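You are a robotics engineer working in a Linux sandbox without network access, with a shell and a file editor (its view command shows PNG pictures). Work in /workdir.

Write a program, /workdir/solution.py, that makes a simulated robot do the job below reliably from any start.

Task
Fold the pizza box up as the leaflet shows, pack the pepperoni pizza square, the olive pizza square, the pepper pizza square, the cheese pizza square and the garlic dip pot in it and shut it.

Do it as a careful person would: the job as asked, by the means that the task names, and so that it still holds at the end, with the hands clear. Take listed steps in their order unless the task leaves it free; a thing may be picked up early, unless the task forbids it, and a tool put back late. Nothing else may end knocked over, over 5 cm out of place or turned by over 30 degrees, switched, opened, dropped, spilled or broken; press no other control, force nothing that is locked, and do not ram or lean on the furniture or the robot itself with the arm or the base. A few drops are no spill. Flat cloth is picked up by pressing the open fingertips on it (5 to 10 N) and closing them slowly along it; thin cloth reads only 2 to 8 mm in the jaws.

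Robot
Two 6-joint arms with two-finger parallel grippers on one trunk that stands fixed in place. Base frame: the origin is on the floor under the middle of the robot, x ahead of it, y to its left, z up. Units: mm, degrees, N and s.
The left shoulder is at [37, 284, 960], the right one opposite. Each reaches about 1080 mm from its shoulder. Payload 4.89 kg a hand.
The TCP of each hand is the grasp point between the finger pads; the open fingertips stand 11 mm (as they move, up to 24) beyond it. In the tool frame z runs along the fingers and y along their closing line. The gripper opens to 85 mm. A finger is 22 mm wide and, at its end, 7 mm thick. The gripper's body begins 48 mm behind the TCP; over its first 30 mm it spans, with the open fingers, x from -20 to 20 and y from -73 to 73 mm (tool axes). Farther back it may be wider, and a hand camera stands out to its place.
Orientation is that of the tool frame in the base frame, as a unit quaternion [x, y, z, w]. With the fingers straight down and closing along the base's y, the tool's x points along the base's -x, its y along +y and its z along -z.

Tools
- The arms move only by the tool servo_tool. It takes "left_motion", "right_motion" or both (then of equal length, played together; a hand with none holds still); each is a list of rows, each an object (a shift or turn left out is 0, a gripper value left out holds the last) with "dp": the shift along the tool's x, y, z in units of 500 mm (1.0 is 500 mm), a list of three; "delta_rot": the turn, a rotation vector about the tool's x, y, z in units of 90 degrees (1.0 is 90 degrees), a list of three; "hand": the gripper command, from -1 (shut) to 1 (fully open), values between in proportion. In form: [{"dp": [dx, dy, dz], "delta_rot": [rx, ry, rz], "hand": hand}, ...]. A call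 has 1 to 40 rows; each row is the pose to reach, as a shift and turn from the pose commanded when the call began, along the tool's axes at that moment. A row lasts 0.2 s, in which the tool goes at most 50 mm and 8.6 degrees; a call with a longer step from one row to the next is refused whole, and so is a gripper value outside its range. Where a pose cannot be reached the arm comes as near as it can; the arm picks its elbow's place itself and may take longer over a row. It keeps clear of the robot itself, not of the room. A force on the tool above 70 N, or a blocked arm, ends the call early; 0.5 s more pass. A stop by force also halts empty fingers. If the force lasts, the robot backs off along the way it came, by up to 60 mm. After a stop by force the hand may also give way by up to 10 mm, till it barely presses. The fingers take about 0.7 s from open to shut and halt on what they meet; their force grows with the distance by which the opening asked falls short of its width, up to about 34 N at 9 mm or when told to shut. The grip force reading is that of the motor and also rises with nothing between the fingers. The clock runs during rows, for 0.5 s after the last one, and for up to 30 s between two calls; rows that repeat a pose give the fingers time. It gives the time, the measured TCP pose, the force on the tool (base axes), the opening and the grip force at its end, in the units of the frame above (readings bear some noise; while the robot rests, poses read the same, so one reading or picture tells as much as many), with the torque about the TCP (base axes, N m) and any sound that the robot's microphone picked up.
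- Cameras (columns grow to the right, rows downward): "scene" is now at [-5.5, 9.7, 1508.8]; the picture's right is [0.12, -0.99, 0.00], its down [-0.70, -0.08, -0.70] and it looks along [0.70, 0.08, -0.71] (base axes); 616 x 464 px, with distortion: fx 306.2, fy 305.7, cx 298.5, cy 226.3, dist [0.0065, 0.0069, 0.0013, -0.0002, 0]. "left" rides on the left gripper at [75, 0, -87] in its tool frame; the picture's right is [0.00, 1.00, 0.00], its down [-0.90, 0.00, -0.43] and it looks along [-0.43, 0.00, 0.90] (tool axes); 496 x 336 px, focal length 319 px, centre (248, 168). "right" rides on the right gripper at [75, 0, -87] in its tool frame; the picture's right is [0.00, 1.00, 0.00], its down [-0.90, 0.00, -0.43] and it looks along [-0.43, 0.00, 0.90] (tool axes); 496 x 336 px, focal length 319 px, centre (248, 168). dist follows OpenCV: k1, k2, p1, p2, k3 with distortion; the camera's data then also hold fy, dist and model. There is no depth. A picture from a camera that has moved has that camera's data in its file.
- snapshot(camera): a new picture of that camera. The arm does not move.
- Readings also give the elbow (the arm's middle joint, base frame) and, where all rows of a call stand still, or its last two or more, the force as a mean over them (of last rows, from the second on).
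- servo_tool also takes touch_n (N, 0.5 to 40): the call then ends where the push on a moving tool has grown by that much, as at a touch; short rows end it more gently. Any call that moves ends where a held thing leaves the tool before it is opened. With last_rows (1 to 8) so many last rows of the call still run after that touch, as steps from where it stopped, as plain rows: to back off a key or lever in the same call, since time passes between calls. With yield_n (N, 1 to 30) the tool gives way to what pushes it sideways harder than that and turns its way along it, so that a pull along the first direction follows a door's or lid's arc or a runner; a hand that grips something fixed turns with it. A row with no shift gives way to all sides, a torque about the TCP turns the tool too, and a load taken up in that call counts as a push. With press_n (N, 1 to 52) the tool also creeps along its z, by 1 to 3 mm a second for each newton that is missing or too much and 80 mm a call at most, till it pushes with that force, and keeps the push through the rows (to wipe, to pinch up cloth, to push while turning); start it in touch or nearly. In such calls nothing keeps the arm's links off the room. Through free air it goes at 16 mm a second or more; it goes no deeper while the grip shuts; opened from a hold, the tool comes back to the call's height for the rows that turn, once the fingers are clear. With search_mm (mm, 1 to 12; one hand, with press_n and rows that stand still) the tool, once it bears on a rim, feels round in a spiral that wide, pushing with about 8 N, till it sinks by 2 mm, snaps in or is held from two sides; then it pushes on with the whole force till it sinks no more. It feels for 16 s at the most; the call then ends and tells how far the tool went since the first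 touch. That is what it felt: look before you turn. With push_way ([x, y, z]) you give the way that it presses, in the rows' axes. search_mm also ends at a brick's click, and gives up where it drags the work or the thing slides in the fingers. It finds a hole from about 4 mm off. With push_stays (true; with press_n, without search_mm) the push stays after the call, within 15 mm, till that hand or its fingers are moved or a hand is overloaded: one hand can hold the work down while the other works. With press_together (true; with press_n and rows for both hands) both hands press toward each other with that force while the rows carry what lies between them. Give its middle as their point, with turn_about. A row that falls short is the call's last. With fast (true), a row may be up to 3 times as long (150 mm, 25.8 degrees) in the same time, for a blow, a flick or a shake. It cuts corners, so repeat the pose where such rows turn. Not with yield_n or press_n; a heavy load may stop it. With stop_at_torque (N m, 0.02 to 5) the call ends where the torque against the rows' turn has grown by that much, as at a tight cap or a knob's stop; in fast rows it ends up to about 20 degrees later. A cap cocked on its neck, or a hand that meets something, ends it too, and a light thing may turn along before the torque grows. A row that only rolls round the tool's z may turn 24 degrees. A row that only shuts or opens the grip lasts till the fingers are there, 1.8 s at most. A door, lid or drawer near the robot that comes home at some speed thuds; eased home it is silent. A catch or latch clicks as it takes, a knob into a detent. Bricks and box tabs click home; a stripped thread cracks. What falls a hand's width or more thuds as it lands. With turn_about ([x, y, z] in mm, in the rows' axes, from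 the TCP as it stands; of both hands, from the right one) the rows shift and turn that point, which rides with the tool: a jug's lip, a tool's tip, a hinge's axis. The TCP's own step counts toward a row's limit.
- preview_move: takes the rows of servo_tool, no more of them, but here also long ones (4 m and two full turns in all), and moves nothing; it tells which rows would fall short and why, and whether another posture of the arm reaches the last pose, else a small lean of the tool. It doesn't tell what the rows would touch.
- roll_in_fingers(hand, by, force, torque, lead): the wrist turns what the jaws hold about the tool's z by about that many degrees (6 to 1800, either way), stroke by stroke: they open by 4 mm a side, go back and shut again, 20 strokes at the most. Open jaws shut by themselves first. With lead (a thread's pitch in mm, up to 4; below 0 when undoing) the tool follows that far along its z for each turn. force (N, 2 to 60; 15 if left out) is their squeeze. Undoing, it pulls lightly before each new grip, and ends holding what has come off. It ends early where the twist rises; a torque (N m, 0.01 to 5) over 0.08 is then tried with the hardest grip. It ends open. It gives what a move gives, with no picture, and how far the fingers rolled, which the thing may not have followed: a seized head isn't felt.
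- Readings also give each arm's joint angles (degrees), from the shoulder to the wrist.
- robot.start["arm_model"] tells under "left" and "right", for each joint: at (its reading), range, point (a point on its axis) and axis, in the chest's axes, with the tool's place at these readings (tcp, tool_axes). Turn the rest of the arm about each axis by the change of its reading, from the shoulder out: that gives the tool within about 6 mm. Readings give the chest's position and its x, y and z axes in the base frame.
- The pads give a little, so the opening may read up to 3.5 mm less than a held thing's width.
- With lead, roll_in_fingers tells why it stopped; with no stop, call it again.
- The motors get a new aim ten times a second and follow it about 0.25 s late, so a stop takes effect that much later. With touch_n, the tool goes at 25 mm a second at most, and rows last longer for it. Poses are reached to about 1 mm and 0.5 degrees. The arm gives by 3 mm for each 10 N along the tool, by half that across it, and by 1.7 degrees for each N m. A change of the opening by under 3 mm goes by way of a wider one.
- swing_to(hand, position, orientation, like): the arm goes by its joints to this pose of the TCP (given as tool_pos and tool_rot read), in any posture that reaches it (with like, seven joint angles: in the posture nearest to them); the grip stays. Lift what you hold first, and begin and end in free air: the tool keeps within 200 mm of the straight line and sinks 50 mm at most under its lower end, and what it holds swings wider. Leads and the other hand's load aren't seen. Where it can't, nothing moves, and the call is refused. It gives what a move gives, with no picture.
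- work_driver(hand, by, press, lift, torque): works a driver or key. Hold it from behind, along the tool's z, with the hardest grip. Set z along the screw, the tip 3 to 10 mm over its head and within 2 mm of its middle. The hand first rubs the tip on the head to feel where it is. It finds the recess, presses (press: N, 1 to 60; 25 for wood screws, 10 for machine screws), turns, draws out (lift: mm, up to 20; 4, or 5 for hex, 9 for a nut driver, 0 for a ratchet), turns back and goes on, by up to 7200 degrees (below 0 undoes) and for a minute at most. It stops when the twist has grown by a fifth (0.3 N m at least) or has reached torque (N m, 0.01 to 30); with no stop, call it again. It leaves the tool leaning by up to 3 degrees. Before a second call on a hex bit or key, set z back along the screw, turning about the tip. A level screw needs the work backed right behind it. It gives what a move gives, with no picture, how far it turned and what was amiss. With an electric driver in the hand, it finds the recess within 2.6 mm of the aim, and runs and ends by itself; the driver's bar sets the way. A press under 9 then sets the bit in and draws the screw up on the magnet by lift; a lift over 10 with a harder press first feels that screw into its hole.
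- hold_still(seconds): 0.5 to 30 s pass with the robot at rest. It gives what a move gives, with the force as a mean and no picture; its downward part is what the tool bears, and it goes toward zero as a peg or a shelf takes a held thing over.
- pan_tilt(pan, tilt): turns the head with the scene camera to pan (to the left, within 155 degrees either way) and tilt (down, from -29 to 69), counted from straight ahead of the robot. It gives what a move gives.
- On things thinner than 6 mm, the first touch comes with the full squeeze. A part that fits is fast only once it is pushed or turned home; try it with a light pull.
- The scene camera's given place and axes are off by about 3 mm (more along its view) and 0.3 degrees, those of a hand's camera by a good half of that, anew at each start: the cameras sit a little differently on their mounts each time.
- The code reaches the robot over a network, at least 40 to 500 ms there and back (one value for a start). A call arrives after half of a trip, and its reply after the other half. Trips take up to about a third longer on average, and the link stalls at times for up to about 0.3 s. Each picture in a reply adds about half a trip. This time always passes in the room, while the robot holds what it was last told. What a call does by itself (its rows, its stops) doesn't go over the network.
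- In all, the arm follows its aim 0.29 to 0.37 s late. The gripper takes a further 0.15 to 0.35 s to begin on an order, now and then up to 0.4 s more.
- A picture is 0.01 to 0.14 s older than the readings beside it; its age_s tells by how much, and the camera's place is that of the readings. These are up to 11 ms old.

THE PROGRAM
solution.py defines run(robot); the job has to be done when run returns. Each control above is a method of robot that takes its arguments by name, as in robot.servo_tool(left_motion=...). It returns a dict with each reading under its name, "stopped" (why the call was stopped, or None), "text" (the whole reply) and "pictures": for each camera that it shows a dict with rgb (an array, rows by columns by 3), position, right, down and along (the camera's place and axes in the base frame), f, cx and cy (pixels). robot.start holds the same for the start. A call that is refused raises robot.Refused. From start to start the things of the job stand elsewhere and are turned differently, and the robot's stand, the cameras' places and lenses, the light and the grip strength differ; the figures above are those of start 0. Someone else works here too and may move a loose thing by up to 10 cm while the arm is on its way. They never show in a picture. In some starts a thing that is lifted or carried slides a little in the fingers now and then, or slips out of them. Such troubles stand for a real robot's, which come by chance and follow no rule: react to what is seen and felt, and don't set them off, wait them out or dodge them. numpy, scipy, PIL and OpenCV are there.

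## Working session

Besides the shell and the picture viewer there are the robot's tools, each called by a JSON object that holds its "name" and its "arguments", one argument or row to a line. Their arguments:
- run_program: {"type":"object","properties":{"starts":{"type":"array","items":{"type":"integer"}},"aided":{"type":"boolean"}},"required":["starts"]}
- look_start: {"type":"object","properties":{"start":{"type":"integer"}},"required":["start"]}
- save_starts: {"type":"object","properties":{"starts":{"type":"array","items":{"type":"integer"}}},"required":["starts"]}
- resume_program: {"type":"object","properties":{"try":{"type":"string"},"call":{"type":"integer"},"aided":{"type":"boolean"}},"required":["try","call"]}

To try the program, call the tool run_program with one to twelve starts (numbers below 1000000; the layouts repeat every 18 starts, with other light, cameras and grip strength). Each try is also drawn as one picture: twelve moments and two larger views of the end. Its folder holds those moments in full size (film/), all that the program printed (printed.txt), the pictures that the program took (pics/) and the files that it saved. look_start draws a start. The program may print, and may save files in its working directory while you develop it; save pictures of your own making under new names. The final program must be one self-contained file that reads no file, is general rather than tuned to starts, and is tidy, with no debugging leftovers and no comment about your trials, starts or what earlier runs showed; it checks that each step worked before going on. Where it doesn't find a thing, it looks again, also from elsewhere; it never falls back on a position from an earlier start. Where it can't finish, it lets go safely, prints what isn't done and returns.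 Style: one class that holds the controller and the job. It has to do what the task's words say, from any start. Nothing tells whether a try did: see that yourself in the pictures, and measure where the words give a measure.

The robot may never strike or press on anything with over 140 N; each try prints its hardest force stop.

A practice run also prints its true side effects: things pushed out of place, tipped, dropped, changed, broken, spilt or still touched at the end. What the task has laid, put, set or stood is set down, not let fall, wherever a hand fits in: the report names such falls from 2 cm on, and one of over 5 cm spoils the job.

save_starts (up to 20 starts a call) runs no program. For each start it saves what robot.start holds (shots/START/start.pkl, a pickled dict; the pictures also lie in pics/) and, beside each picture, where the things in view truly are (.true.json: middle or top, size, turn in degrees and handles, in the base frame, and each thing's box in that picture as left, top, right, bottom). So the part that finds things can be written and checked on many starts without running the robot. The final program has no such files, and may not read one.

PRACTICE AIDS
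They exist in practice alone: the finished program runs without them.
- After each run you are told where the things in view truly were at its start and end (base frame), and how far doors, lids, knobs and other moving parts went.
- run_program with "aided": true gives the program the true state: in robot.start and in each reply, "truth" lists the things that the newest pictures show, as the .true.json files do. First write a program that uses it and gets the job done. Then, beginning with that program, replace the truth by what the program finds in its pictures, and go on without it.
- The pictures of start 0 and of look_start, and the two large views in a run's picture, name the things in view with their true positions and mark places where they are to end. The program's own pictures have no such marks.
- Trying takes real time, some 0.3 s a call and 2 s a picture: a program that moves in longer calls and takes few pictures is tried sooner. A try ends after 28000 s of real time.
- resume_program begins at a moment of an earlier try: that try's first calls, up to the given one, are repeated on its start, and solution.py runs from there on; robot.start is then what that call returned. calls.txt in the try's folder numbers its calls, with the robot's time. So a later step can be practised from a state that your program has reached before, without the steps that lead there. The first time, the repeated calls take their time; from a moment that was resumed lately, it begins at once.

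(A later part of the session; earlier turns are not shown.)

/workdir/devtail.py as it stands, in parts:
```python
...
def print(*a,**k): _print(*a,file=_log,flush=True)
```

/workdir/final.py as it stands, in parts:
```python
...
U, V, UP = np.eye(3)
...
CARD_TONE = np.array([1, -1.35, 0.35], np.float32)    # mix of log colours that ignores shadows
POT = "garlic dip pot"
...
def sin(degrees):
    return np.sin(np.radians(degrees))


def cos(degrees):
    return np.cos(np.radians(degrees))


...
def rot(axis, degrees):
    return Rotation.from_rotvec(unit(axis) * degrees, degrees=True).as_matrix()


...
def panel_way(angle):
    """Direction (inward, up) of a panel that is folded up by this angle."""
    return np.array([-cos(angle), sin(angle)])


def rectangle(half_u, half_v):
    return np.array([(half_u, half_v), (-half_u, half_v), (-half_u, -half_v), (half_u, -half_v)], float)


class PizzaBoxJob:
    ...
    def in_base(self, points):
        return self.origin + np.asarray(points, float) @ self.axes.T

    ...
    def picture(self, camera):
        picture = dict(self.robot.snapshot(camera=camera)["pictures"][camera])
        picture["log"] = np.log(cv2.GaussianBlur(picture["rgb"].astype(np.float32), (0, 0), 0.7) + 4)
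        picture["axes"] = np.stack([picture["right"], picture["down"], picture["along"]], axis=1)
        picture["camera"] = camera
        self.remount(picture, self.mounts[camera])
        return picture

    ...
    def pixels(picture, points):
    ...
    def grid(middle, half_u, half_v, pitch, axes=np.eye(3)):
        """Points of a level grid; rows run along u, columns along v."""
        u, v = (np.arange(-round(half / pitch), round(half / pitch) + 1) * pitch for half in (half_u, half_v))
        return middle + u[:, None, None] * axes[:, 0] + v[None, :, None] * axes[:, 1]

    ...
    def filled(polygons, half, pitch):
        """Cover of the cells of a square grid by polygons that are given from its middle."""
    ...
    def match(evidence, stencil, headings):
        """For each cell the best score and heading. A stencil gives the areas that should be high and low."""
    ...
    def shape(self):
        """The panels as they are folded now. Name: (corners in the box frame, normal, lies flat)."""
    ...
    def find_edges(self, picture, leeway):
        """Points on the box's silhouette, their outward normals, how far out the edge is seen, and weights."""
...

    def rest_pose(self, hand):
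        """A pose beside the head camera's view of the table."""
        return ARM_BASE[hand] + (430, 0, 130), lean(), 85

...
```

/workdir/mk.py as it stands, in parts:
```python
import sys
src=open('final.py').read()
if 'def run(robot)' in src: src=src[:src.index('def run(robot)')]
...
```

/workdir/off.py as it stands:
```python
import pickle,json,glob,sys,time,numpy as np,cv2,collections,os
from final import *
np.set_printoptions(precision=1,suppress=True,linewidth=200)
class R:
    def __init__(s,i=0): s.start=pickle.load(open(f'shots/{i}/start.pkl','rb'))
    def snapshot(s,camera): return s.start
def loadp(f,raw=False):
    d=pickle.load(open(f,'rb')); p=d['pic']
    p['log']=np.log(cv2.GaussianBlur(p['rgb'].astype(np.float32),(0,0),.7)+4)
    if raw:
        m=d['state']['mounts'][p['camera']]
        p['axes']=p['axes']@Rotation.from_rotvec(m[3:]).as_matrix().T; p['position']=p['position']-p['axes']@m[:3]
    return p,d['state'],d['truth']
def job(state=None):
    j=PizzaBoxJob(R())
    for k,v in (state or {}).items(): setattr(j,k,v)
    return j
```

```bash
cd /workdir && for k in 30 32 47; do awk '/STEP 7/{f=1} /STEP 8/{f=0} f' runs/036_start$k/log.txt | sed -n 5,16p | cut -c1-135; echo; done; python - <<'E'
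from off import *
j=job()
crease=np.array([-100.5,1.5])
def face(wall,bend,d): return crease+48*panel_way(wall)+6.8*panel_way(wall+bend/2)+d*panel_way(wall+bend)+1.5*panel_way(wall+bend-90)
for w in (0,2,5,10,17,24,31,38,45):
    b=np.interp(w,(0,5,20,45,65,92),(22,31,45,55,65,78)); print(w,'%.0f'%b,face(w,b,44.7))
E
```

```text
#129 246s engage:673 r tip[   0.8 -184.3    1.5] e[ 0.8 -0.1  7.3] F[ 0.8 -0.8  0.5] w50 j-100 oF[ 0.1 -1.4 24.7] TOUCH
#130 248s press:273 r tip[   0.8 -175.1    1.3] e[0.2 4.3 0.4] F[ -0.1 -12.5   4.1] w52 j-100 oF[ 0.3  1.8 23. ] 
#131 253s scoop:692 r tip[   0.8 -145.9   45.5] e[-0.1 -0.7  6. ] F[ 2.1 -9.7  9.2] w52 j-99 oF[-2.4  2.8 25. ] 
#132 255s scoop:695 r tip[   0.9 -192.2   36.3] e[0.1 0.6 1.1] F[-0.6  0.3  0. ] w50 j-100 oF[-1.3  2.9 26.2] 
#133 258s roll_front:774 r tip[  -0.4 -144.4   69.6] e[-0.5 -0.1  0.3] F[ 0.7 -2.6  1.7] w0 j-99 oF[-1.9  3.  23.5] 
#134 262s roll_front:776 r tip[ -0.6 -82.9  57.5] e[-0.6  0.5  1.9] F[ 1.3 -0.5  3.8] w38 j-98 oF[-0.9  3.1 23.6] 
#135 264s roll_front:781 r tip[ -1.  -84.4  36.7] e[-1.   1.4  5.9] F[ 0.7 -1.1  2.6] w33 j-98 oF[-2.4  2.4 26.5] stopped in row 6 (rig
#136 266s roll_front:781 r tip[ -1.  -84.5  34.9] e[-1.   1.6  4.1] F[-0.9  0.1  9.9] w32 j-98 oF[-1.7  2.7 25.6] 
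#137 268s roll_front:781 r tip[ -1.  -89.6  27.2] e[-1.   3.5  8.1] F[-2.   5.1 16.7] w24 j-98 oF[-1.8  2.6 25.1] 
#138 272s roll_front:784 r tip[  5.2 -96.9  29.6] e[-4.7  0.3  1.7] F[-8.6 -4.3  6.9] w10 j-83 oF[ 4.3  0.9 25.9] 
#139 274s press:273 r tip[  8.3 -97.4  18.5] e[-1.8 -0.1 -9.6] F[-2.1 -5.6 11.6] w9 j-83 oF[ 3.6  1.4 23.7] 
#140 277s press:273 r tip[  7.7 -96.8   9.9] e[-1.6 -0.2 -5.6] F[  0.1 -14.2  35.2] w10 j-83 oF[ 4.5  2.5 22.7] 

#125 210s engage:673 r tip[   0.7 -183.6    1.1] e[0.7 0.6 6.9] F[ 0.9 -0.2  1.7] w50 j-167 oF[-3.5 -0.5 25.1] TOUCH
#126 212s press:273 r tip[   1.1 -175.5    1.3] e[0.5 3.2 1.1] F[ -0.2 -10.7   1.3] w52 j-166 oF[-2.   1.9 25.3] 
#127 217s scoop:692 r tip[   1.4 -146.7   45.5] e[ 0.2 -1.3  5.2] F[-1.3 -8.8 10.2] w52 j-163 oF[-2.   3.8 23.8] 
#128 218s scoop:695 r tip[   1.1 -192.6   37.2] e[-0.1  0.5  1.2] F[0.1 0.3 0.6] w50 j-167 oF[-2.8  3.9 24.6] 
#129 221s roll_front:774 r tip[  -0.1 -143.7   69.2] e[-0.1  0.9 -0.1] F[ 0.3 -2.9  2. ] w0 j-162 oF[-0.8  3.5 22.9] 
#130 224s roll_front:776 r tip[ -0.3 -81.7  56.8] e[-0.4  1.8  1.2] F[ 0.4 -0.8  4.3] w39 j-158 oF[-1.5  3.8 24.8] 
#131 227s roll_front:781 r tip[ -0.1 -84.6  45.9] e[-0.2  1.8 15.2] F[-7.4 -5.6 33.5] w32 j-158 oF[ 1.   4.8 25. ] 
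#132 229s roll_front:781 r tip[  0.6 -89.9  28.8] e[0.4 3.5 9.7] F[-2.7  2.4 19.5] w24 j-159 oF[ 0.5  3.6 25.7] 
#133 232s roll_front:784 r tip[  6.7 -96.2  30.4] e[-3.2  1.2  2.5] F[-10.2  -5.2   7.9] w10 j-161 oF[ 3.   3.9 23.9] 
#134 235s press:273 r tip[  9.6 -96.4  23.4] e[-0.6  1.  -4.9] F[-3.4 -6.3 15.5] w10 j-162 oF[ 4.2  4.3 23.8] 
#135 237s press:273 r tip[  9.3 -96.8  10.9] e[-2.1 -1.1 -8.6] F[-1.8 -5.5 32.6] w10 j-161 oF[ 3.4  2.9 23.8] 
#136 240s press:273 r tip[  9.3 -96.7   9.3] e[-2.7 -0.8  5.6] F[-4.6 -7.6 47. ] w10 j-161 oF[ 3.5  3.2 24.7]  heard: click, click

#125 204s engage:673 r tip[  -1.4 -183.9    1.7] e[-1.3  0.2  7.5] F[ 0.   0.  -0.2] w50 j-164 oF[-2.3 -2.  24.8] TOUCH
#126 206s press:273 r tip[  -0.1 -174.     1.7] e[1.3 5.1 0.4] F[ 0.6 -9.1  1.8] w52 j-163 oF[-2.1  1.  24.4] 
#127 211s scoop:692 r tip[   0.2 -144.8   45.9] e[ 0.3 -1.2  5.2] F[-0.7 -9.3 10.6] w52 j-161 oF[-1.4  3.8 23.5] 
#128 212s scoop:695 r tip[  -1.2 -189.6   37. ] e[-1.   1.7  0.6] F[-0.   0.7  0.2] w50 j-165 oF[-5.   5.2 26.7] 
#129 215s roll_front:774 r tip[   0.5 -144.2   68.9] e[ 0.4 -1.2 -0.4] F[-1.1 -2.2  1.6] w0 j-160 oF[-0.2  3.9 23.1] 
#130 218s roll_front:776 r tip[  0.6 -81.   56.6] e[0.6 1.1 1.1] F[-0.1  1.5  4.3] w38 j-155 oF[-0.8  4.5 23.3] 
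#131 221s roll_front:781 r tip[  0.6 -83.7  37.3] e[0.4 0.9 6.7] F[-1.6 -0.6 13.6] w31 j-156 oF[-3.9  4.4 25.4] 
#132 223s roll_front:781 r tip[  1.  -88.3  30.2] e[ 0.8  3.5 11.1] F[-3.9  4.1 21.5] w24 j-156 oF[-3.2  4.2 25.3] 
#133 227s roll_front:784 r tip[  7.7 -95.3  31.4] e[-2.3  0.6  3.4] F[-10.9  -3.9   9.8] w10 j-158 oF[ 4.7  0.7 24.5] 
#134 229s press:273 r tip[ 10.5 -95.9  22.2] e[ 0.3 -0.  -6.1] F[-0.8 -2.3 13.2] w10 j-158 oF[ 3.2  0.2 23.1] 
#135 231s press:273 r tip[ 10.1 -95.7  11.2] e[-1.4 -0.1 -7.9] F[-1.8 -5.1 33.5] w10 j-158 oF[ 2.3  1.9 25.1] 
#136 234s press:273 r tip[ 10.3 -96.    9.5] e[-2.6 -1.   5.8] F[-3.4 -6.5 47.4] w10 j-158 oF[ 3.3  2.4 23.7]  heard: click, click

0 22 [-197.2   18.2]
2 26 [-195.4   24.3]
5 31 [-191.7   33.1]
10 36 [-186.1   43.9]
17 42 [-175.9   57.4]
24 47 [-165.2   67.7]
31 49 [-154.4   75.7]
38 52 [-142.6   81.9]
45 55 [-130.2   86.2]
```

```bash
cd /workdir && awk '/STEP 1 /{f=1} /STEP 3/{f=0} f' runs/036_start33/log.txt | grep -v "engage:67[02]\|scoop:695" | cut -c1-150; grep "drag:\|FIT" runs/036_start33/log.txt | grep -v "TOUCH" | awk '/FIT/{print $4,$5,$6,$7,$8} /drag:6[0-9][0-9]/{print}' | sed -n '2,4p;7,8p;11p;14,15p;18p;21,22p;25p;28,29p;32p'| cut -c1-120
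```

```text
STEP 1 fold the near side up call 79
#80 128s hold:640 l tip[ -0.9 317.7 200.7] e[-1.   0.8  0.3] F[ 0.9 -0.2 -0.3] w85 j-116 
#81 132s hold:641 r tip[ -0.1 -13.9  59.8] e[-0.1  1.2 -0.2] F[-0.6  0.3 -0.4] w0 j-55 
#82 135s hold:643 r tip[ -0.8 -15.    7.6] e[-0.8  0.1 15.6] F[-0.7 -0.2  0.8] w0 j-56 oF[0.  0.2 0.6] TOUCH
#83 138s press:273 r tip[ -1.  -15.2   7.2] e[ 0.6  0.4 -0.4] F[-2.8 -0.1 24.6] w0 j-56 oF[ 0.1 -0.2  0.9] 
#84 140s locate:469 l tip[ -0.1 317.2 200.9] e[-0.2  0.3  0.5] F[-0.3  1.  -0.8] w85 j-116 oF[-3.5 -0.1 25.9] 
   FIT sl  q=16.4 [714.5 281.1 741.2] 0.5 err[-0.5  0.1  1.2 -0.5] 
#88 147s engage:673 l tip[-127.3   26.6   -0.4] e[ 0.3 -1.3  5.3] F[-0.6 -0.5  0.2] w50 j-92 oF[-2.   1.  24.5] TOUCH
#89 150s press:273 l tip[-117.1   26.5   -0.4] e[ 5.2 -0.3  0.7] F[-7.8  1.1  2.3] w51 j-92 oF[ 1.3 -0.3 24. ] 
#90 152s scoop:692 l tip[-114.5   27.1    2.7] e[-10.    0.7 -23.9] F[ 0.2 -0.  -0.3] w54 j-92 oF[ 3.4  0.8 24.1] stopped in row 7 (left hand): the he
#91 154s scoop:692 l tip[-104.4   26.5   25.5] e[-0.3  0.  -0.4] F[ 0.5 -0.4  0.4] w51 j-91 oF[ 2.5  0.4 24.6] 
#94 158s engage:673 l tip[-126.    28.1   -0.3] e[-0.2  0.2  5.5] F[0.1 0.3 1. ] w50 j-92 oF[ 2.5 -0.9 24.4] TOUCH
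#95 161s press:273 l tip[-114.    28.5   -0.3] e[7.  0.3 1. ] F[-7.5 -0.2  4.4] w50 j-92 oF[ 4.3 -0.  23.3] 
#96 163s scoop:692 l tip[-112.8   29.1    1.4] e[-11.7   0.5 -23.7] F[-2.8  1.5 -0.7] w50 j-92 oF[ 7.   0.  24.5] stopped in row 7 (left hand): the he
#97 165s scoop:692 l tip[-99.9  29.3  26.2] e[0.8 0.8 1.1] F[-0.7  0.5 -0.1] w50 j-92 oF[ 5.8  0.4 25.1] 
#100 169s engage:673 l tip[-122.    26.9   -0.6] e[ 0.3 -1.   5.3] F[-0.2 -0.3  0. ] w50 j-92 oF[ 6.7 -1.4 25.5] TOUCH
#101 172s press:273 l tip[-111.9   26.6   -0.7] e[ 5.3 -0.4  0.3] F[-10.7   0.1   3.3] w52 j-92 oF[ 6.5 -1.1 25.4] 
#102 174s scoop:692 l tip[-111.2   26.8    4.8] e[-11.9   0.2 -22.7] F[-0.4 -0.6  0.3] w64 j-92 oF[ 7.1 -0.5 25.2] stopped in row 7 (left hand): the h
#103 176s scoop:692 l tip[-105.    26.8   23.5] e[-5.9  0.2 -1.6] F[-15.5   1.4   1.5] w53 j-92 oF[ 7.3 -1.2 24.1] 
#106 180s engage:673 l tip[-121.4   28.6    0.2] e[-0.7  0.6  6.1] F[-0.1  0.  -0.5] w50 j-92 oF[ 6.4 -1.  24.9] TOUCH
#107 182s press:273 l tip[-110.5   28.8   -0.2] e[ 6.2  0.2 -0.2] F[-10.8   2.7   1.7] w52 j-92 oF[ 6.3 -0.6 24.3] 
#108 184s fold_side:716 l tip[-111.1   29.     1.7] e[-75.3   0.5 -16.5] F[-2.9  0.4 -0.7] w50 j-92 oF[ 6.3 -1.3 25.4] stopped in row 4 (left hand): t
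#109 188s fold_side:716 l tip[-36.5  27.8  23.2] e[-0.8 -0.5  4.6] F[-8.1  0.1 11.3] w52 j-92 oF[ 7.3 -0.7 24.6] 
#110 192s fold_side:719 l tip[-36.7  27.9  23.3] e[-1.4 -0.6  3.3] F[-7.6 -0.1  6.2] w52 j-92 oF[ 8.   0.  24.8] 
#111 194s fold_side:723 l tip[-81.1  27.1  87.6] e[ 2.7 -1.4  0.6] F[ 0.1 -0.1 -0.6] w50 j-92 oF[ 5.8  0.1 25.3] 
   AFTER 1 err[-6.5  1.1  1.2  1.5] LBE=-7 LFE=-7 LS=82
STEP 2 fold the far side up call 112
#113 197s locate:469 l tip[ -3.7 317.8 200.9] e[-3.8  1.   0.6] F[ 0.4 -0.3  0.2] w85 j-116 oF[ 6.6 -1.7 26.7] 
   FIT sl  q=16.8 [720.7 279.4 741.2] -0.7 err[-0.3 -0.6  1.2  0.3] LBE=-7 LFE=-7 LS=82
#117 204s engage:673 l tip[129.3  29.1   1.6] e[1.7 1.1 7.4] F[ 0.6  0.2 -0.7] w50 j-92 oF[ 6.3  1.3 24.8] TOUCH
#118 206s press:273 l tip[115.6  28.9   2.3] e[-8.8 -0.2  0.9] F[9.  1.4 0.2] w52 j-92 oF[ 1.4 -2.1 26.5] 
#119 210s scoop:692 l tip[100.2  28.5  28.4] e[-2.5 -0.2 -0.6] F[-0.4  0.6 -0.3] w50 j-92 oF[-2.4 -3.5 24.8] 
#122 214s engage:673 l tip[124.3  28.6   1.6] e[-0.3  0.6  7.4] F[-1.1  0.1  1.3] w50 j-92 oF[-3.  -3.  25.4] TOUCH
#123 216s press:273 l tip[113.4  28.6   2.3] e[-6.4  0.1  1.4] F[ 9.2 -0.5  0.2] w52 j-92 oF[-3.4 -3.6 24.9] 
#124 220s scoop:692 l tip[101.4  29.5  29.6] e[0.9 0.8 0.6] F[ 9.9 -1.   2.7] w52 j-92 oF[-5.6 -2.6 25.4] 
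#127 224s engage:673 l tip[122.6  28.7   1.5] e[0.  0.7 7.3] F[-1.   0.8  1.7] w50 j-92 oF[-4.7 -2.8 26.5] TOUCH
#128 226s press:273 l tip[109.5  29.2   3.2] e[-8.4  0.6  2.5] F[ 9.7 -1.4  3. ] w52 j-92 oF[-5.4 -2.7 25.5] 
#129 230s fold_side:716 l tip[36.3 28.7 26.1] e[ 1.4 -0.7  4.5] F[10.9 -3.3  7.1] w53 j-92 oF[-5.  -2.1 25.5] 
#130 234s fold_side:719 l tip[34.4 28.5 23.8] e[ 0.4 -0.   4.1] F[ 8.1 -0.6  8.4] w52 j-92 oF[-5.5 -2.  24.6] 
#131 236s fold_side:723 l tip[78.3 30.3 85.2] e[-4.2  1.7 -1.5] F[-0.1  0.3  0.2] w50 j-92 oF[-4.1 -1.8 24.6] 
   AFTER 2 err[ 5.7 -1.6  1.2 -1.7] LFE=-7 LS=82 RBE=-8 RFE=-8 RS=82
[744.4 284. 742.2] 7.4 err[-1.5
[730. 283.8 741.3] 3.3 err[-1.9
[723. 283.2 741.1] 2.2 err[-0.9
[714.2 283.1 741.2] 0.6 err[-1.8
[712.4 283.1 741.2] 0.4 err[-1.5
True} q=164.1 [714.3 281.1 741.2]
[716.1 280.9 741.2] 0.6 err[
[716.9 280.5 741.2] 0.2 err[
```

```bash
cd /workdir && cat > dr.py <<'E'
import re,sys,numpy as np
from final import rot,UP
np.set_printoptions(precision=0,suppress=True)
for d in sys.argv[1:]:
    print(d); L=open(d+'/log.txt').read().split('STEP 1 ')[0].split('\n'); pose=None; t0={}; t1={}
    for l in L:
        m=re.search(r'FIT \S+ .*q=\S+ \[(.*?)\] (\S+)',l)
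        if m:
            new=(np.array(m.group(1).split(),float)[:2],float(m.group(2)))
            if t1:
                R0=rot(UP,pose[1])[:2,:2]; R1=rot(UP,new[1])[:2,:2]; out=''
                for h in 'lr':
                    s=t0[h][:2]; got=R0.T@(new[0]+R1@s-pose[0])-s; ask=t1[h][0][:2]-s
                    out+=f' {h} at{s} ask{ask} got{got} F{t1[h][1]}'
                print(out); t0={}; t1={}
            pose=new
        m=re.search(r'drag:\d+ (\w) tip\[(.*?)\] e\[.*?\] F\[(.*?)\]',l)
        if m:
            h=m.group(1); tip=np.array(m.group(2).split(),float); F=np.array(m.group(3).split(),float)
            if 'TOUCH' in l: t0[h]=tip
            elif F[2]>15: t1[h]=(tip,F)
E
python dr.py runs/036_start{18,22,30,32,33,47}
```

```text
runs/036_start18
 l at[ -1. 330.] ask[-23.  24.] got[-30.  22.] F[ 8. -6. 28.] r at[   2. -184.] ask[-139.   37.] got[-98.  26.] F[13. -3. 28.]
 l at[ -1. 331.] ask[2. 2.] got[2. 1.] F[-8. -4. 27.] r at[  -1. -185.] ask[-33.   2.] got[-20.   1.] F[14. -3. 28.]
 l at[ -1. 331.] ask[0. 2.] got[-0.  1.] F[-5. -2. 26.] r at[   1. -186.] ask[-11.   2.] got[-8.  1.] F[13. -3. 27.]
runs/036_start22
 l at[ 70. 330.] ask[134. -52.] got[127. -63.] F[-3. 12. 28.] r at[  -1. -182.] ask[-185.  115.] got[-137.   55.] F[  5. -10.  25.]
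 l at[ -0. 331.] ask[-8. 18.] got[-10.  19.] F[ 4. -9. 28.] r at[  -0. -186.] ask[-56.  24.] got[-32.  19.] F[11. -6. 30.]
 l at[  0. 331.] ask[-1.  1.] got[-1.  1.] F[-4. -4. 28.] r at[  -1. -188.] ask[-20.   3.] got[-6.  1.] F[13. -2. 27.]
 l at[  3. 332.] ask[-0.  1.] got[0. 0.] F[-4. -4. 28.] r at[   1. -184.] ask[-12.   2.] got[-3.  1.] F[13. -2. 27.]
 l at[ -1. 330.] ask[0. 0.] got[-1. -0.] F[-2. -3. 27.] r at[   1. -184.] ask[-9.  1.] got[-2. -0.] F[12. -2. 26.]
runs/036_start30
 l at[ -0. 330.] ask[-6. 47.] got[-16.  39.] F[ 2. -9. 28.] r at[  -0. -185.] ask[-101.   59.] got[-70.  42.] F[10. -7. 26.]
 l at[ -0. 330.] ask[6. 7.] got[6. 8.] F[-8. -8. 27.] r at[  -0. -184.] ask[-25.   9.] got[-12.   8.] F[10. -4. 25.]
 l at[ -0. 330.] ask[-0.  1.] got[0. 1.] F[-5. -4. 27.] r at[  -1. -185.] ask[-10.   2.] got[-6.  1.] F[13. -3. 26.]
runs/036_start32
 l at[ 70. 330.] ask[136. -81.] got[125. -78.] F[-6. 10. 28.] r at[  -1. -186.] ask[-177.   79.] got[-144.   44.] F[ 9. -8. 29.]
 l at[ -1. 329.] ask[-0.  8.] got[-1.  8.] F[  0. -10.  27.] r at[  -1. -186.] ask[-35.  11.] got[-27.   9.] F[10. -4. 27.]
runs/036_start33
 l at[  0. 329.] ask[ 17. -24.] got[  4. -24.] F[-4. 12. 29.] r at[   2. -185.] ask[-187.   13.] got[-115.  -10.] F[11. -4. 25.]
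 l at[ -0. 329.] ask[8. 1.] got[9. 1.] F[-10.   2.  27.] r at[   0. -184.] ask[-65.   6.] got[-27.   2.] F[13. -1. 27.]
 l at[ -1. 330.] ask[0. 0.] got[-1. -0.] F[-3. -1. 26.] r at[  -1. -185.] ask[-35.   2.] got[-11.  -0.] F[13. -0. 27.]
 l at[  0. 331.] ask[0. 0.] got[ 1. -0.] F[-5. -2. 29.] r at[   1. -186.] ask[-24.   2.] got[-8.  0.] F[13. -1. 26.]
 l at[  1. 329.] ask[0. 0.] got[-0.  0.] F[-6. -2. 28.] r at[   1. -185.] ask[-15.  -0.] got[-4.  0.] F[13. -2. 27.]
 l at[  0. 331.] ask[0. 1.] got[-0.  0.] F[-5. -2. 29.] r at[   0. -185.] ask[-11.   0.] got[-2.  0.] F[12. -1. 25.]
 l at[ -0. 330.] ask[-0.  0.] got[-1.  0.] F[-5. -3. 28.] r at[   1. -184.] ask[-8.  1.] got[-2.  0.] F[12. -1. 26.]
runs/036_start47
 l at[ -0. 330.] ask[-122.  -56.] got[-110.  -47.] F[10.  6. 31.] r at[  -0. -184.] ask[-63. -53.] got[-53. -43.] F[10.  8. 29.]
 l at[ -0. 330.] ask[-4. -4.] got[-6. -6.] F[ 8.  8. 26.] r at[   1. -185.] ask[-8. -5.] got[-9. -6.] F[10.  7. 27.]
```

```bash
cd /workdir
ls runs/036_start30/*.pkl | tail -14 | xargs -n1 basename | tr '\n' ' '; cat > show.py <<'E'
# show.py out files... : pictures with model (estimate=red) and found edge points
from off import *
from PIL import Image
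def draw(f,scale=1.5,crop=None,truth=False):
    p,st,T=loadp(f); j=job(st)
    if truth and 'pizza box' in T:
        b=T['pizza box']; j.origin=np.array([*b['centre'][:2],j.origin[2]]); j.axes=rot(UP,b['yaw'])
    im=cv2.resize(p['rgb'],None,fx=scale,fy=scale,interpolation=cv2.INTER_CUBIC)
    P=lambda x:((j.pixels(p,x)+.5)*scale)
    pts,n,o,w=j.find_edges(p,8)
    for a,b,c in zip(pts,n,o): cv2.circle(im,tuple(P(a+b*c).astype(int)),1,(0,255,0) if abs(c)<2.5 else (255,0,0),-1)
    if p['camera']=='scene':
        c=P(j.in_base((0,60,40))).astype(int); im=im[max(0,c[1]-int(84*scale)):,max(0,c[0]-int(124*scale)):][:int(168*scale),:int(248*scale)]; im=cv2.resize(im,None,fx=2,fy=2)
    out=np.zeros((int(336*scale),int(496*scale),3),np.uint8); im=im[:out.shape[0],:out.shape[1]]; out[:im.shape[0],:im.shape[1]]=im
    return out
if __name__=='__main__':
    ims=[draw(f,1.4,truth=True) for f in sys.argv[1:]]
    ims+=[ims[0]*0]*(len(ims)%2)
    Image.fromarray(np.vstack([np.hstack(ims[i:i+2]) for i in range(0,len(ims),2)])).save('v/a.png')
E
```

```text
p212_left.pkl p213_right.pkl s0.pkl s1.pkl s10.pkl s11.pkl s2.pkl s3.pkl s4.pkl s5.pkl s6.pkl s7.pkl s8.pkl s9.pkl 
```

```bash
cd /workdir && ls runs/036_start30/p1[6-9]*.pkl | xargs -n1 basename | tr '\n' ' '; python show.py runs/036_start30/p16[4-9]_{scene,left}.pkl 2>&1 | tail -1;  grep -n "FIT\|carry\|hold:" runs/036_start30/log.txt | tail -16 | cut -c1-150
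```

```text
p165_scene.pkl p174_scene.pkl p175_left.pkl p181_scene.pkl p182_left.pkl p192_scene.pkl FileNotFoundError: [Errno 2] No such file or directory: 'runs/036_start30/p16[4-9]_left.pkl'
132:   FIT sr  q=26.0 [692.3 256.8 741.2] -44.1 err[-0.4  0.8  1.2 -0.1] LBE=90 LFE=90 LS=82 RBE=90 RFE=90 RS=81
152:#146 291s hold:640 l tip[-66.6 250.5 201.3] e[0.3 0.5 0.9] F[-0.7 -0.8  0.6] w85 j-59 
153:#147 294s hold:641 r tip[-15.2  19.5  60.9] e[-0.3 -0.5  0.9] F[0.2 0.6 0.4] w0 j-90 
154:#148 298s hold:643 r tip[-15.2  19.8   7.2] e[-0.2 -0.2 15.2] F[ 0.1 -0.3  1.6] w0 j-90 oF[-0.3  0.4  0. ] TOUCH
157:   FIT sl  q=17.2 [693.8 256.  741.2] -43.0 err[-0.2 -0.1  1.2  0. ] FW=89 IW=92 LBE=90 LFE=90 LS=89 RBE=90 RFE=90 RS=89 WT=88
172:#166 342s carry:598 l tip[-261.8  -18.4  339.5] e[-0.9  0.7  1.3] F[ 0.6  1.  -0.3] w85 j-18 
173:#167 348s carry:601 r tip[ -1.1 -99.   61.4] e[-1.  -0.9 -0.7] F[-0.8 -0.5  0.2] w61 j80 
174:#168 350s carry:602 r tip[ -0.1 -97.9  31. ] e[-0.1  0.1  0.9] F[-0.4 -0.2 -0.5] w61 j80 
175:#169 353s carry:603 r tip[ -0.2 -98.1  31. ] e[-0.1 -0.   1.1] F[-0.4  0.1 -0.1] w9 j80 
176:#170 357s carry:606 r tip[ -0.9 -98.3  31. ] e[-0.7 -0.4  1.1] F[-0.2  1.5  2.9] w9 j23 
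177:#171 359s carry:607 r tip[ -0.2 -98.5  30.2] e[-0.1 -0.6  0.3] F[-0.8  0.4 -0.1] w55 j23 
180:   FIT sl  q=12.1 [679.5 219.  741.2] 6.8 err[-5.5  0.7  1.2 -1.2] BW=33 FW=89 IW=94 LBE=90 LFE=90 LS=89 RBE=90 RFE=90 RS=89 WT=86
181:#176 364s hold:640 l tip[-109.9   59.8  320.4] e[ 0.1 -0.2 -0.2] F[-0.6  0.6  0.7] w85 j9 
182:#177 370s hold:641 r tip[-14.5  18.   58.8] e[ 0.5 -2.  -1.1] F[-0.2 -0.4  0.3] w0 j-142 
183:#178 374s hold:643 r tip[-15.   19.2   7. ] e[ 0.  -0.8 15. ] F[-0.4 -0.3  1.9] w0 j-142 oF[-0.9  0.2 -0.2] TOUCH
186:   FIT sl  q=4.7 [678.2 228.1 741.2] 8.0 err[-5.5 10.   1.2 -0. ] BW=33 FW=89 IW=94 LBE=90 LFE=90 LS=89 L=16 RBE=90 RFE=90 RS=89 WT=86
```

```bash
cd /workdir && python show.py runs/036_start30/p17[45]_*.pkl runs/036_start30/p18[12]_*.pkl
```

```text
(no output)
```

View /workdir/v/a.png

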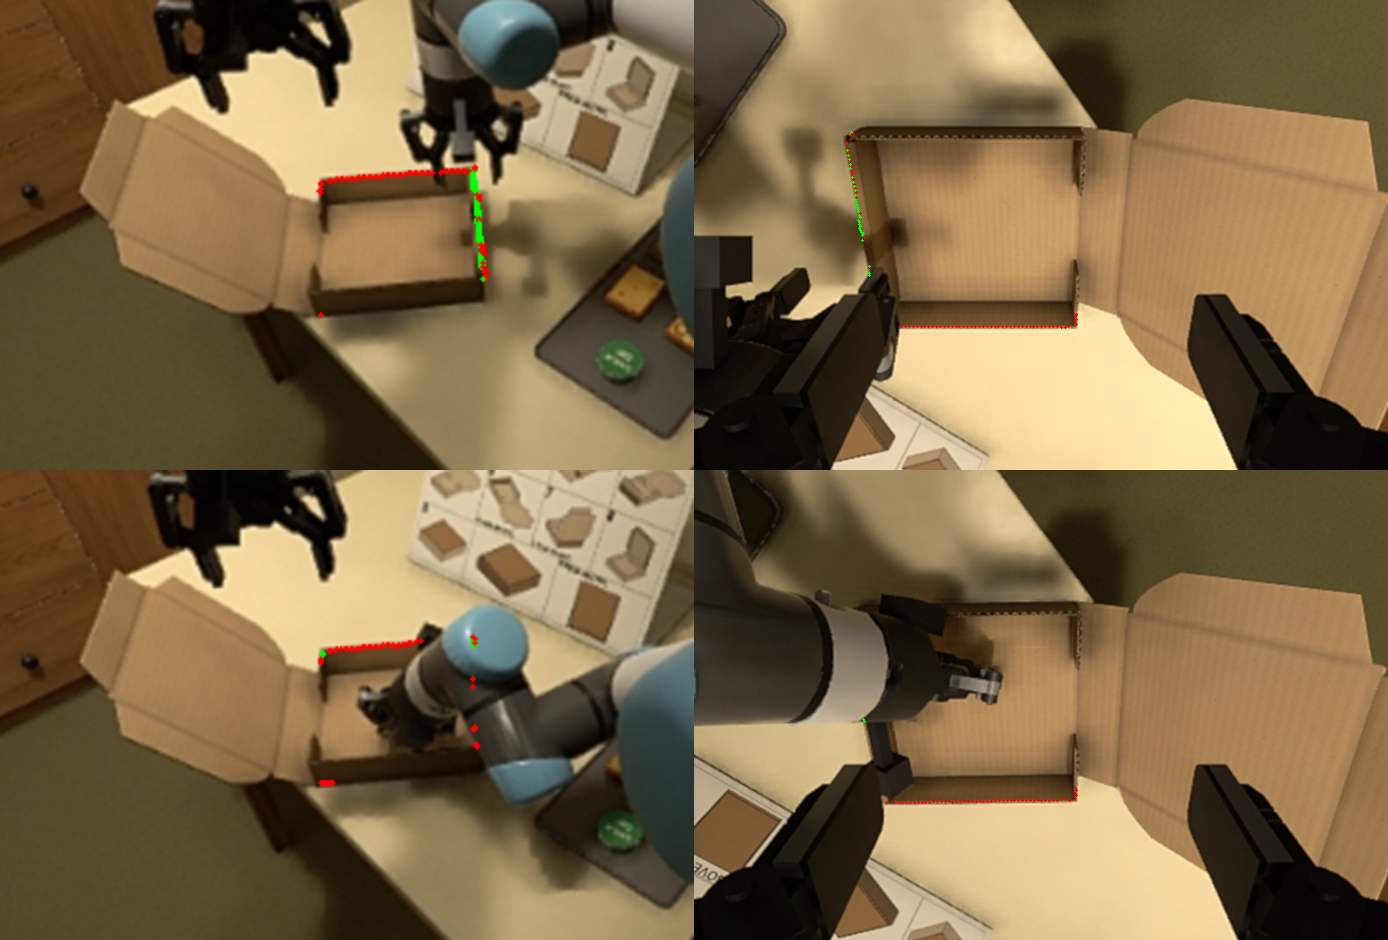

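```bash
cd /workdir && cat > f1.py <<'E'
from off import *
from PIL import Image
rows=[]
for k in (18,22,32,33,47):
    fs=sorted(glob.glob(f'runs/036_start{k}/p*_right.pkl'))
    n1=int([l for l in open(f'runs/036_start{k}/log.txt') if l.startswith('STEP 1 ')][0].split()[-1])
    fs=[f for f in fs if int(f.split('/p')[-1][:3])<=n1][-3:]
    row=[]
    for f in fs[:2]:
        p,st,T=loadp(f); row.append(cv2.resize(p['rgb'],(330,224),interpolation=cv2.INTER_AREA))
        t=np.clip((p['log']@CARD_TONE)*160+90,0,255).astype(np.uint8); row.append(cv2.resize(np.dstack([t]*3),(330,224),interpolation=cv2.INTER_AREA))
    rows.append(np.hstack(row)); print(fs)
Image.fromarray(np.vstack(rows)).save('v/a.png')
E
python f1.py
```

```text
['runs/036_start18/p039_right.pkl', 'runs/036_start18/p041_right.pkl', 'runs/036_start18/p043_right.pkl']
['runs/036_start22/p061_right.pkl', 'runs/036_start22/p063_right.pkl', 'runs/036_start22/p065_right.pkl']
['runs/036_start32/p030_right.pkl', 'runs/036_start32/p032_right.pkl', 'runs/036_start32/p034_right.pkl']
['runs/036_start33/p075_right.pkl', 'runs/036_start33/p077_right.pkl', 'runs/036_start33/p079_right.pkl']
['runs/036_start47/p030_right.pkl', 'runs/036_start47/p032_right.pkl', 'runs/036_start47/p034_right.pkl']
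```

View /workdir/v/a.png

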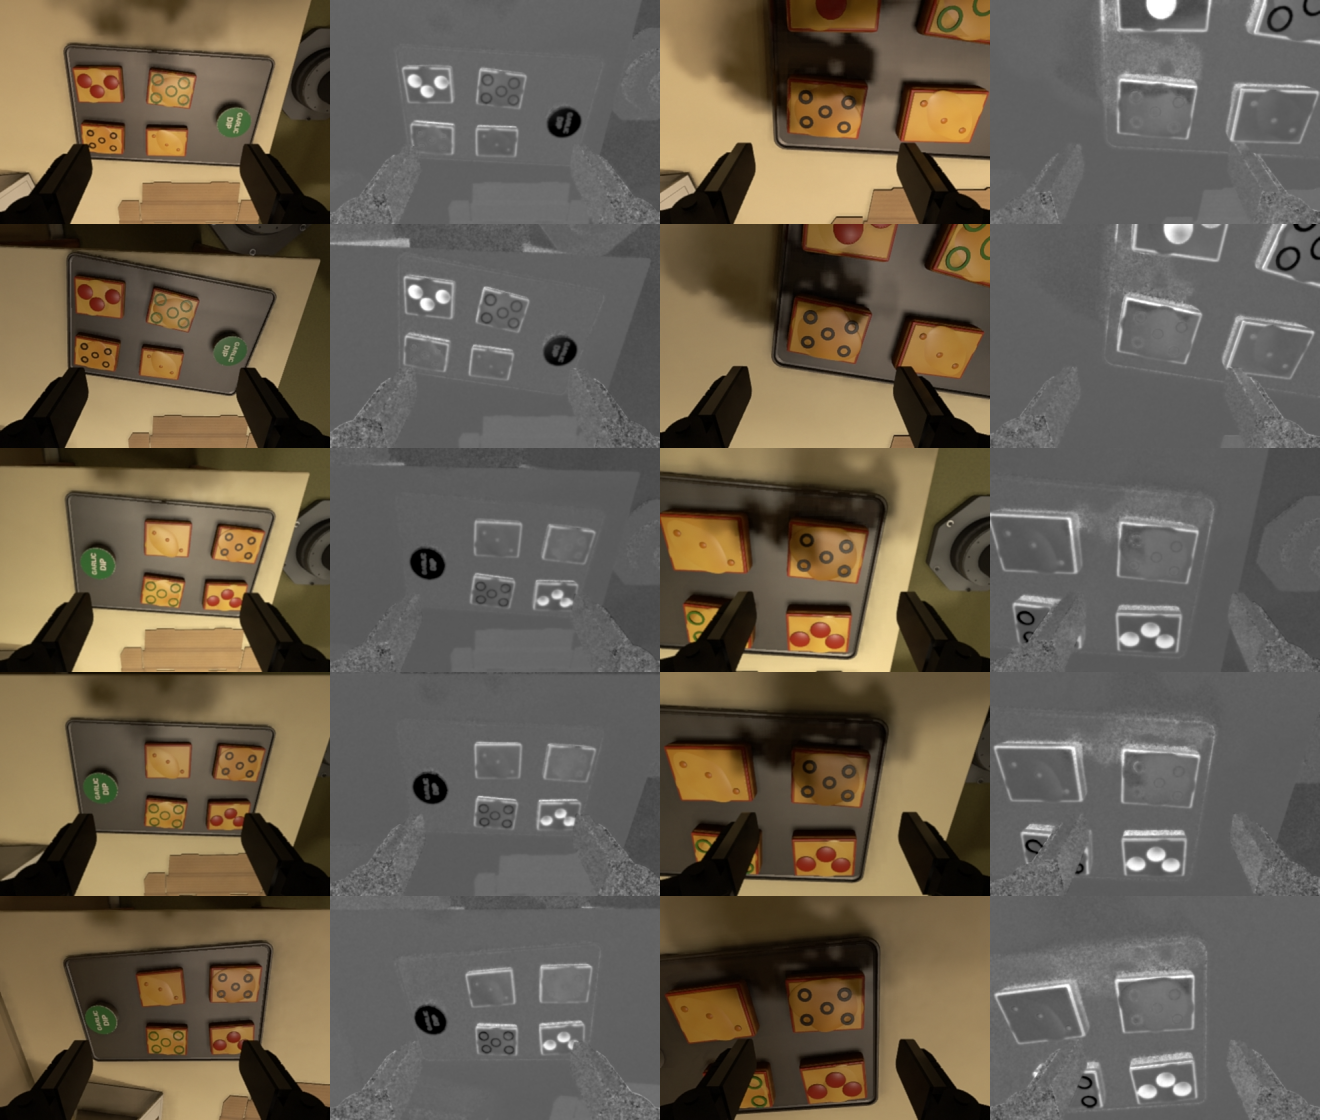

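```bash
cd /workdir && python - <<'E'
s=open('final.py').read()
new='''    def find_food(self, picture, middle, half, height=22):
        """Food around a point, its top that high over the table. Name: (middle of the top, heading of the long side)."""
        points = self.grid(middle * (1, 1, 0) + (self.origin[2] + height) * UP, half, half, 1.5)
        colours = self.colours(picture, points)
        tone, light = colours @ CARD_TONE, colours[..., 1]
        lit = light > np.percentile(picture["log"][..., 1], 95) - 2.6
        sauce = np.clip((tone - cv2.morphologyEx(tone, cv2.MORPH_OPEN, np.ones((7, 7)))) / 0.3, 0, 1) * lit

        def rim(angle):
            inner, top, outer = (self.filled([rectangle(33 + grown, 26 + grown) @ rot(UP, angle)[:2, :2].T], 48, 1.5)
                                 for grown in (-7, -2.5, 0.5))
            return outer - top, top - inner

        def disc(_):
            inner, outer = (self.filled([radius * np.stack([cos(np.arange(360)), sin(np.arange(360))], axis=1)], 36, 1.5)
                            for radius in (24.5, 30))
            return inner, outer - inner

        food = {}
        score, angle = self.match(sauce, rim, np.arange(-90, 90, 3))
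        for _ in range(4):
            best = np.unravel_index(score.argmax(), score.shape)
            if score[best] > 0.25:
                name = self.topping(picture, points[best], angle[best])
                food.setdefault(name, (points[best], angle[best], score[best]))
            score[np.linalg.norm(points - points[best], axis=-1) < 45] = 0
        green = np.clip((np.median(tone[lit]) - tone) / 0.25, 0, 1) * lit if lit.any() else lit
        score, _ = self.match(cv2.morphologyEx(green.astype(np.float32), cv2.MORPH_CLOSE, np.ones((5, 5))), disc, [0])
        best = np.unravel_index(score.argmax(), score.shape)
        if score[best] > 0.3:
            food[POT] = points[best], 0, score[best]
        return food

    def topping(self, picture, middle, angle):
        """Name a square by what lies on its cheese: red discs, green rings, dark rings or nothing."""
        colours = self.colours(picture, self.grid(middle, 26, 19, 1, rot(UP, angle)))
        tone, light = colours @ CARD_TONE, colours[..., 1]
        tone = tone - np.median(tone[light > np.median(light)])
        dark = cv2.morphologyEx(light, cv2.MORPH_CLOSE, np.ones((9, 9))) - light
        shares = {"pepperoni": np.mean(tone > 0.4) / 2, "pepper": np.mean(tone < -0.15),
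                  "olive": np.mean((dark > 0.45) & (abs(tone) < 0.15)), "cheese": 0.04}
        self.shares = shares
        return max(shares, key=shares.get) + " pizza square"

    def rest_pose(self, hand):'''
s=s.replace("    def rest_pose(self, hand):",new,1)
open('final.py','w').write(s)
E
cat > f2.py <<'E'
from off import *
class J(PizzaBoxJob):
    def topping(s,*a):
        n=super().topping(*a); s.sh[n]=' '.join('%.2f'%v for v in list(s.shares.values())[:3]); return n
for k in (18,22,30,32,33,47):
    fs=sorted(glob.glob(f'runs/036_start{k}/p*_right.pkl'))
    n1=int([l for l in open(f'runs/036_start{k}/log.txt') if l.startswith('STEP 1 ')][0].split()[-1])
    fs=[f for f in fs if int(f.split('/p')[-1][:3])<=n1][-3:]
    TT=loadp(fs[0])[2]
    for i,f in enumerate(fs):
        p,st,T=loadp(f); j=job(st); j.__class__=J; j.sh={}; t=time.time()
        c=j.tray[0] if i==0 else np.array(TT[('olive pizza square',POT)[i-1]]['centre'])
        F=j.find_food(p,c,210 if i==0 else 60); out=f'{k} {time.time()-t:.1f}s'
        for n,(m,a,sc) in F.items():
            e=m[:2]-TT[n]['centre'][:2]; out+=f" | {n[:7]} {e} {(a-TT[n]['yaw']-90+90)%180-90 if n!=POT else 0:.0f} s{sc:.2f}"+(f" ({j.sh[n]})" if i==0 and n!=POT and k in(18,33,47) else '')
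        print(out)
E
python f2.py
```

```text
18 0.2s | olive p [ 0. -1.] 2 s0.33 (0.00 0.00 0.17) | cheese  [ 1.  -1.5] -2 s0.32 (0.00 0.03 0.00) | peppero [-5.5  7.5] -90 s0.30 (0.13 0.00 0.00) | garlic  [-0.5  1.5] 0 s0.74
18 0.1s | olive p [6. 6.] -88 s0.27
18 0.1s | garlic  [0.  1.5] 0 s0.79
22 0.2s | peppero [0. 0.] -1 s0.41 | olive p [-0.5  0.5] 1 s0.38 | cheese  [ 0. -1.] 0 s0.30 | pepper  [ 9.5 -0.5] -90 s0.29 | garlic  [1. 2.] 0 s0.76
22 0.1s | olive p [10.5 -1.5] -89 s0.29
22 0.1s | garlic  [3.  1.5] 0 s0.77
30 0.2s | olive p [-0.5  0.5] 0 s0.41 | peppero [-1.  0.] 1 s0.36 | cheese  [ 0. -1.] -1 s0.32 | pepper  [-0.5  0. ] 2 s0.30 | garlic  [-0.5  1.5] 0 s0.81
30 0.1s | olive p [9.  1.5] -90 s0.27
30 0.1s | garlic  [1.5 1.5] 0 s0.79
32 0.2s | pepper  [-0.5  0. ] -1 s0.33 | cheese  [-5.   8.5] 89 s0.30 | peppero [-1.  0.] 1 s0.30 | garlic  [0.  1.5] 0 s0.68
32 0.1s | olive p [6. 6.] -90 s0.29
32 0.1s | garlic  [-1.5  1.5] 0 s0.76
33 0.2s | cheese  [-5.5  8. ] -90 s0.32 (0.00 0.00 0.04) | pepper  [-1.  -0.5] 0 s0.32 (0.00 0.11 0.00) | peppero [ 0.  -1.5] -1 s0.28 (0.17 0.00 0.01) | garlic  [1.5 1.5] 0 s0.68
33 0.1s | olive p [4.5 6. ] -89 s0.32
33 0.1s | garlic  [0. 0.] 0 s0.79
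47 0.2s | pepper  [-0.5 -3.5] 2 s0.34 (0.00 0.24 0.00) | cheese  [-6.   5.5] 89 s0.34 (0.00 0.00 0.01) | garlic  [ 1.5 -1.5] 0 s0.69
47 0.1s | olive p [4.5 6. ] -90 s0.34
47 0.1s | garlic  [1.5 1.5] 0 s0.80
```

```bash
cd /workdir && cat > f3.py <<'E'
from off import *
from PIL import Image
rows=[]
for k,n in ((18,41),(33,77),(47,32)):
    row=[]
    for f,name in ((n,'olive'),(n,'cheese'),(n-2,'pepperoni'),(n-2,'pepper')):
        p,st,T=loadp(f'runs/036_start{k}/p{f:03d}_right.pkl'); j=job(st); t=T[name+' pizza square']
        g=j.grid(np.array([*t['centre'][:2],762.]),40,40,.25,rot(UP,t['yaw']-90))
        c=j.colours(p,g); im=(np.exp(c)-4).clip(0,255).astype(np.uint8)
        for r in (-33,33): im[int(160+4*r),::6]=(0,255,255)
        for r in (-26,26): im[::6,int(160+4*r)]=(0,255,255)
        row.append(im)
        tone=c@CARD_TONE
        if f==n and name=='olive': print(k,'u',np.round(tone[:,110:210].mean(1)[np.r_[12:61:4,260:309:4]]*100).astype(int),'\n  v',np.round(tone[100:220].mean(0)[np.r_[40:89:4,232:281:4]]*100).astype(int))
    rows.append(np.hstack(row))
Image.fromarray(np.vstack(rows)).save('v/a.png')
E
python f3.py
```

```text
18 u [ 8  8  8  7  8 12 29 38 23 13 11 10 11  7  6  6  5  7 19 41 39 23 16 15 13 13] 
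  v [54 64 67 54 69 92 58 23  7  3  2  2  2 10  9  8  8  8 11 14 13 10  8  8  8  8]
33 u [ 4  5  5  5  5 10 30 47 27  9  3  2  2  9  8  7  6  8 17 32 27 10  5  5  5  4] 
  v [ 5  5  5  5  5  9 15 16 10  6  6  6  7 13 13 13 12 11 12 27 61 55 43 49 49 44]
47 u [ 8  7  7  7  8 16 40 43 18  4  3  4  4 12 10  9  9 11 25 42 31 12  7  6  6  6] 
  v [ 7  7  7  7  8 11 19 22 14  9  8  9  9 16 15 14 11  8  6 18 62 73 47 51 53 48]
```

View /workdir/v/a.png

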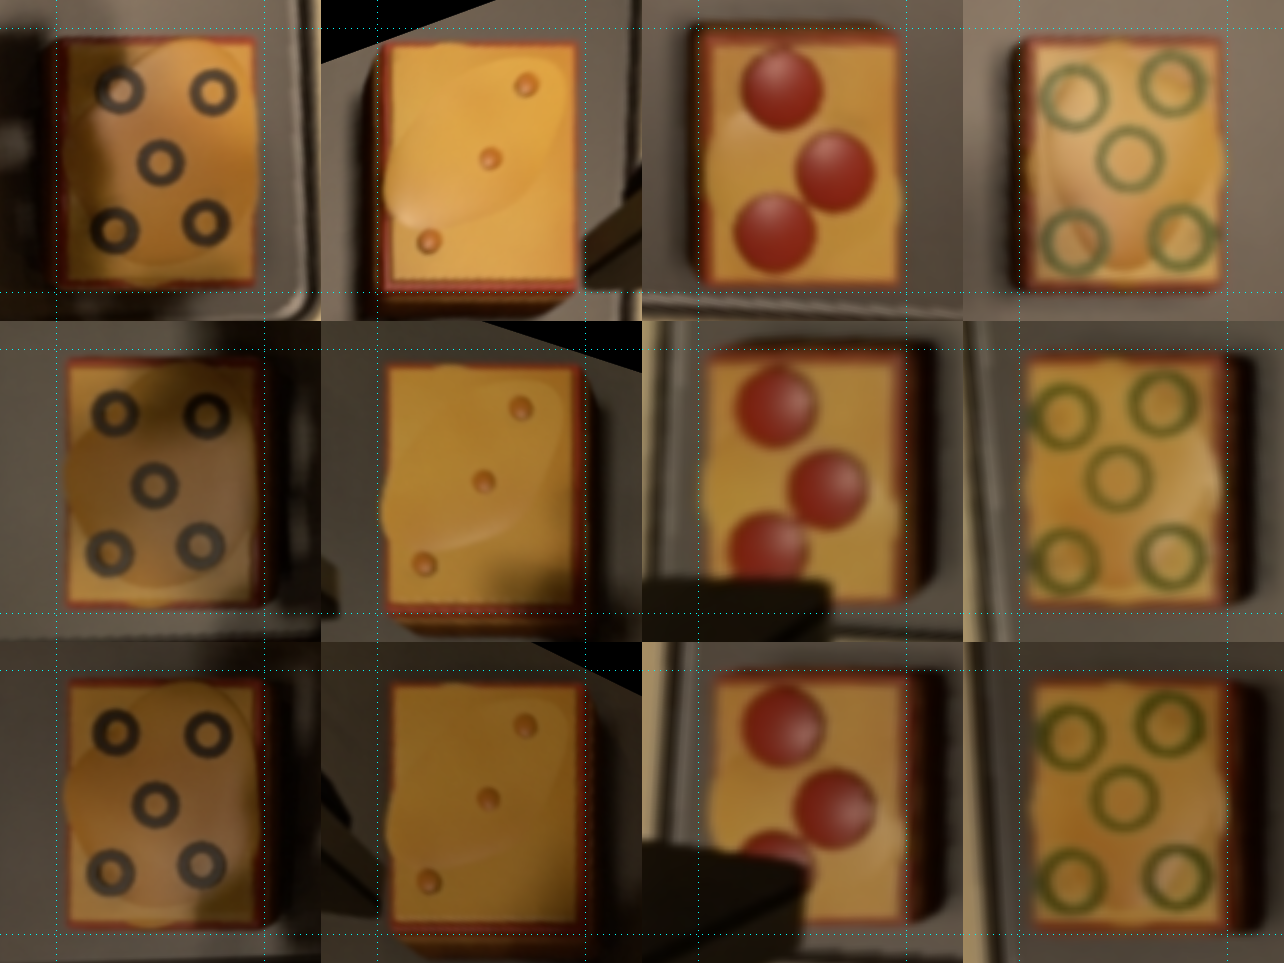

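```bash
cd /workdir && sed -i 's/for grown in (-7, -2.5, 0.5))/for grown in (-8, -4.2, -1.2))/' final.py && python f2.py
```

```text
18 0.2s | peppero [0.5 0. ] 0 s0.54 (0.19 0.00 0.00) | cheese  [ 1.  -1.5] 1 s0.51 (0.00 0.03 0.00) | olive p [ 0.  -2.5] 2 s0.41 (0.00 0.00 0.17) | garlic  [-0.5  1.5] 0 s0.74
18 0.1s | olive p [ 0.  -1.5] 2 s0.47
18 0.1s | garlic  [0.  1.5] 0 s0.79
22 0.2s | peppero [0. 0.] -1 s0.58 | cheese  [ 0. -1.] 0 s0.55 | pepper  [ 0.5 -0.5] 0 s0.53 | olive p [-0.5  0.5] 1 s0.50 | garlic  [1. 2.] 0 s0.76
22 0.1s | olive p [ 0.  -1.5] 1 s0.50
22 0.1s | garlic  [3.  1.5] 0 s0.77
30 0.2s | cheese  [ 0. -1.] -1 s0.59 | peppero [-1.  0.] 1 s0.59 | olive p [-0.5 -1. ] 0 s0.56 | pepper  [-0.5  0. ] 2 s0.55 | garlic  [-0.5  1.5] 0 s0.81
30 0.1s | olive p [0. 0.] 0 s0.50
30 0.1s | garlic  [1.5 1.5] 0 s0.79
32 0.2s | cheese  [-0.5 -0.5] -1 s0.54 | olive p [0.5 0. ] 0 s0.46 | pepper  [-0.5 -1.5] -1 s0.41 | peppero [0.5 0. ] 1 s0.30 | garlic  [0.  1.5] 0 s0.68
32 0.1s | olive p [ 0.  -1.5] 0 s0.52
32 0.1s | garlic  [-1.5  1.5] 0 s0.76
33 0.2s | cheese  [-1.   0.5] 0 s0.53 (0.00 0.00 0.00) | olive p [ 0.  -0.5] 1 s0.47 (0.00 0.00 0.06) | pepper  [-1. -2.] 0 s0.40 (0.00 0.11 0.00) | peppero [ 1.5 -1.5] -1 s0.32 (0.18 0.00 0.00) | garlic  [1.5 1.5] 0 s0.68
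33 0.1s | olive p [ 0.  -1.5] 1 s0.52
33 0.1s | garlic  [0. 0.] 0 s0.79
47 0.2s | cheese  [ 0. -2.] -1 s0.57 (0.00 0.00 0.01) | pepper  [-0.5 -3.5] -1 s0.47 (0.00 0.23 0.00) | peppero [ 2.  -4.5] 1 s0.34 (0.14 0.00 0.01) | garlic  [ 1.5 -1.5] 0 s0.69
47 0.1s | olive p [ 0.  -1.5] 0 s0.57
47 0.1s | garlic  [1.5 1.5] 0 s0.80
```

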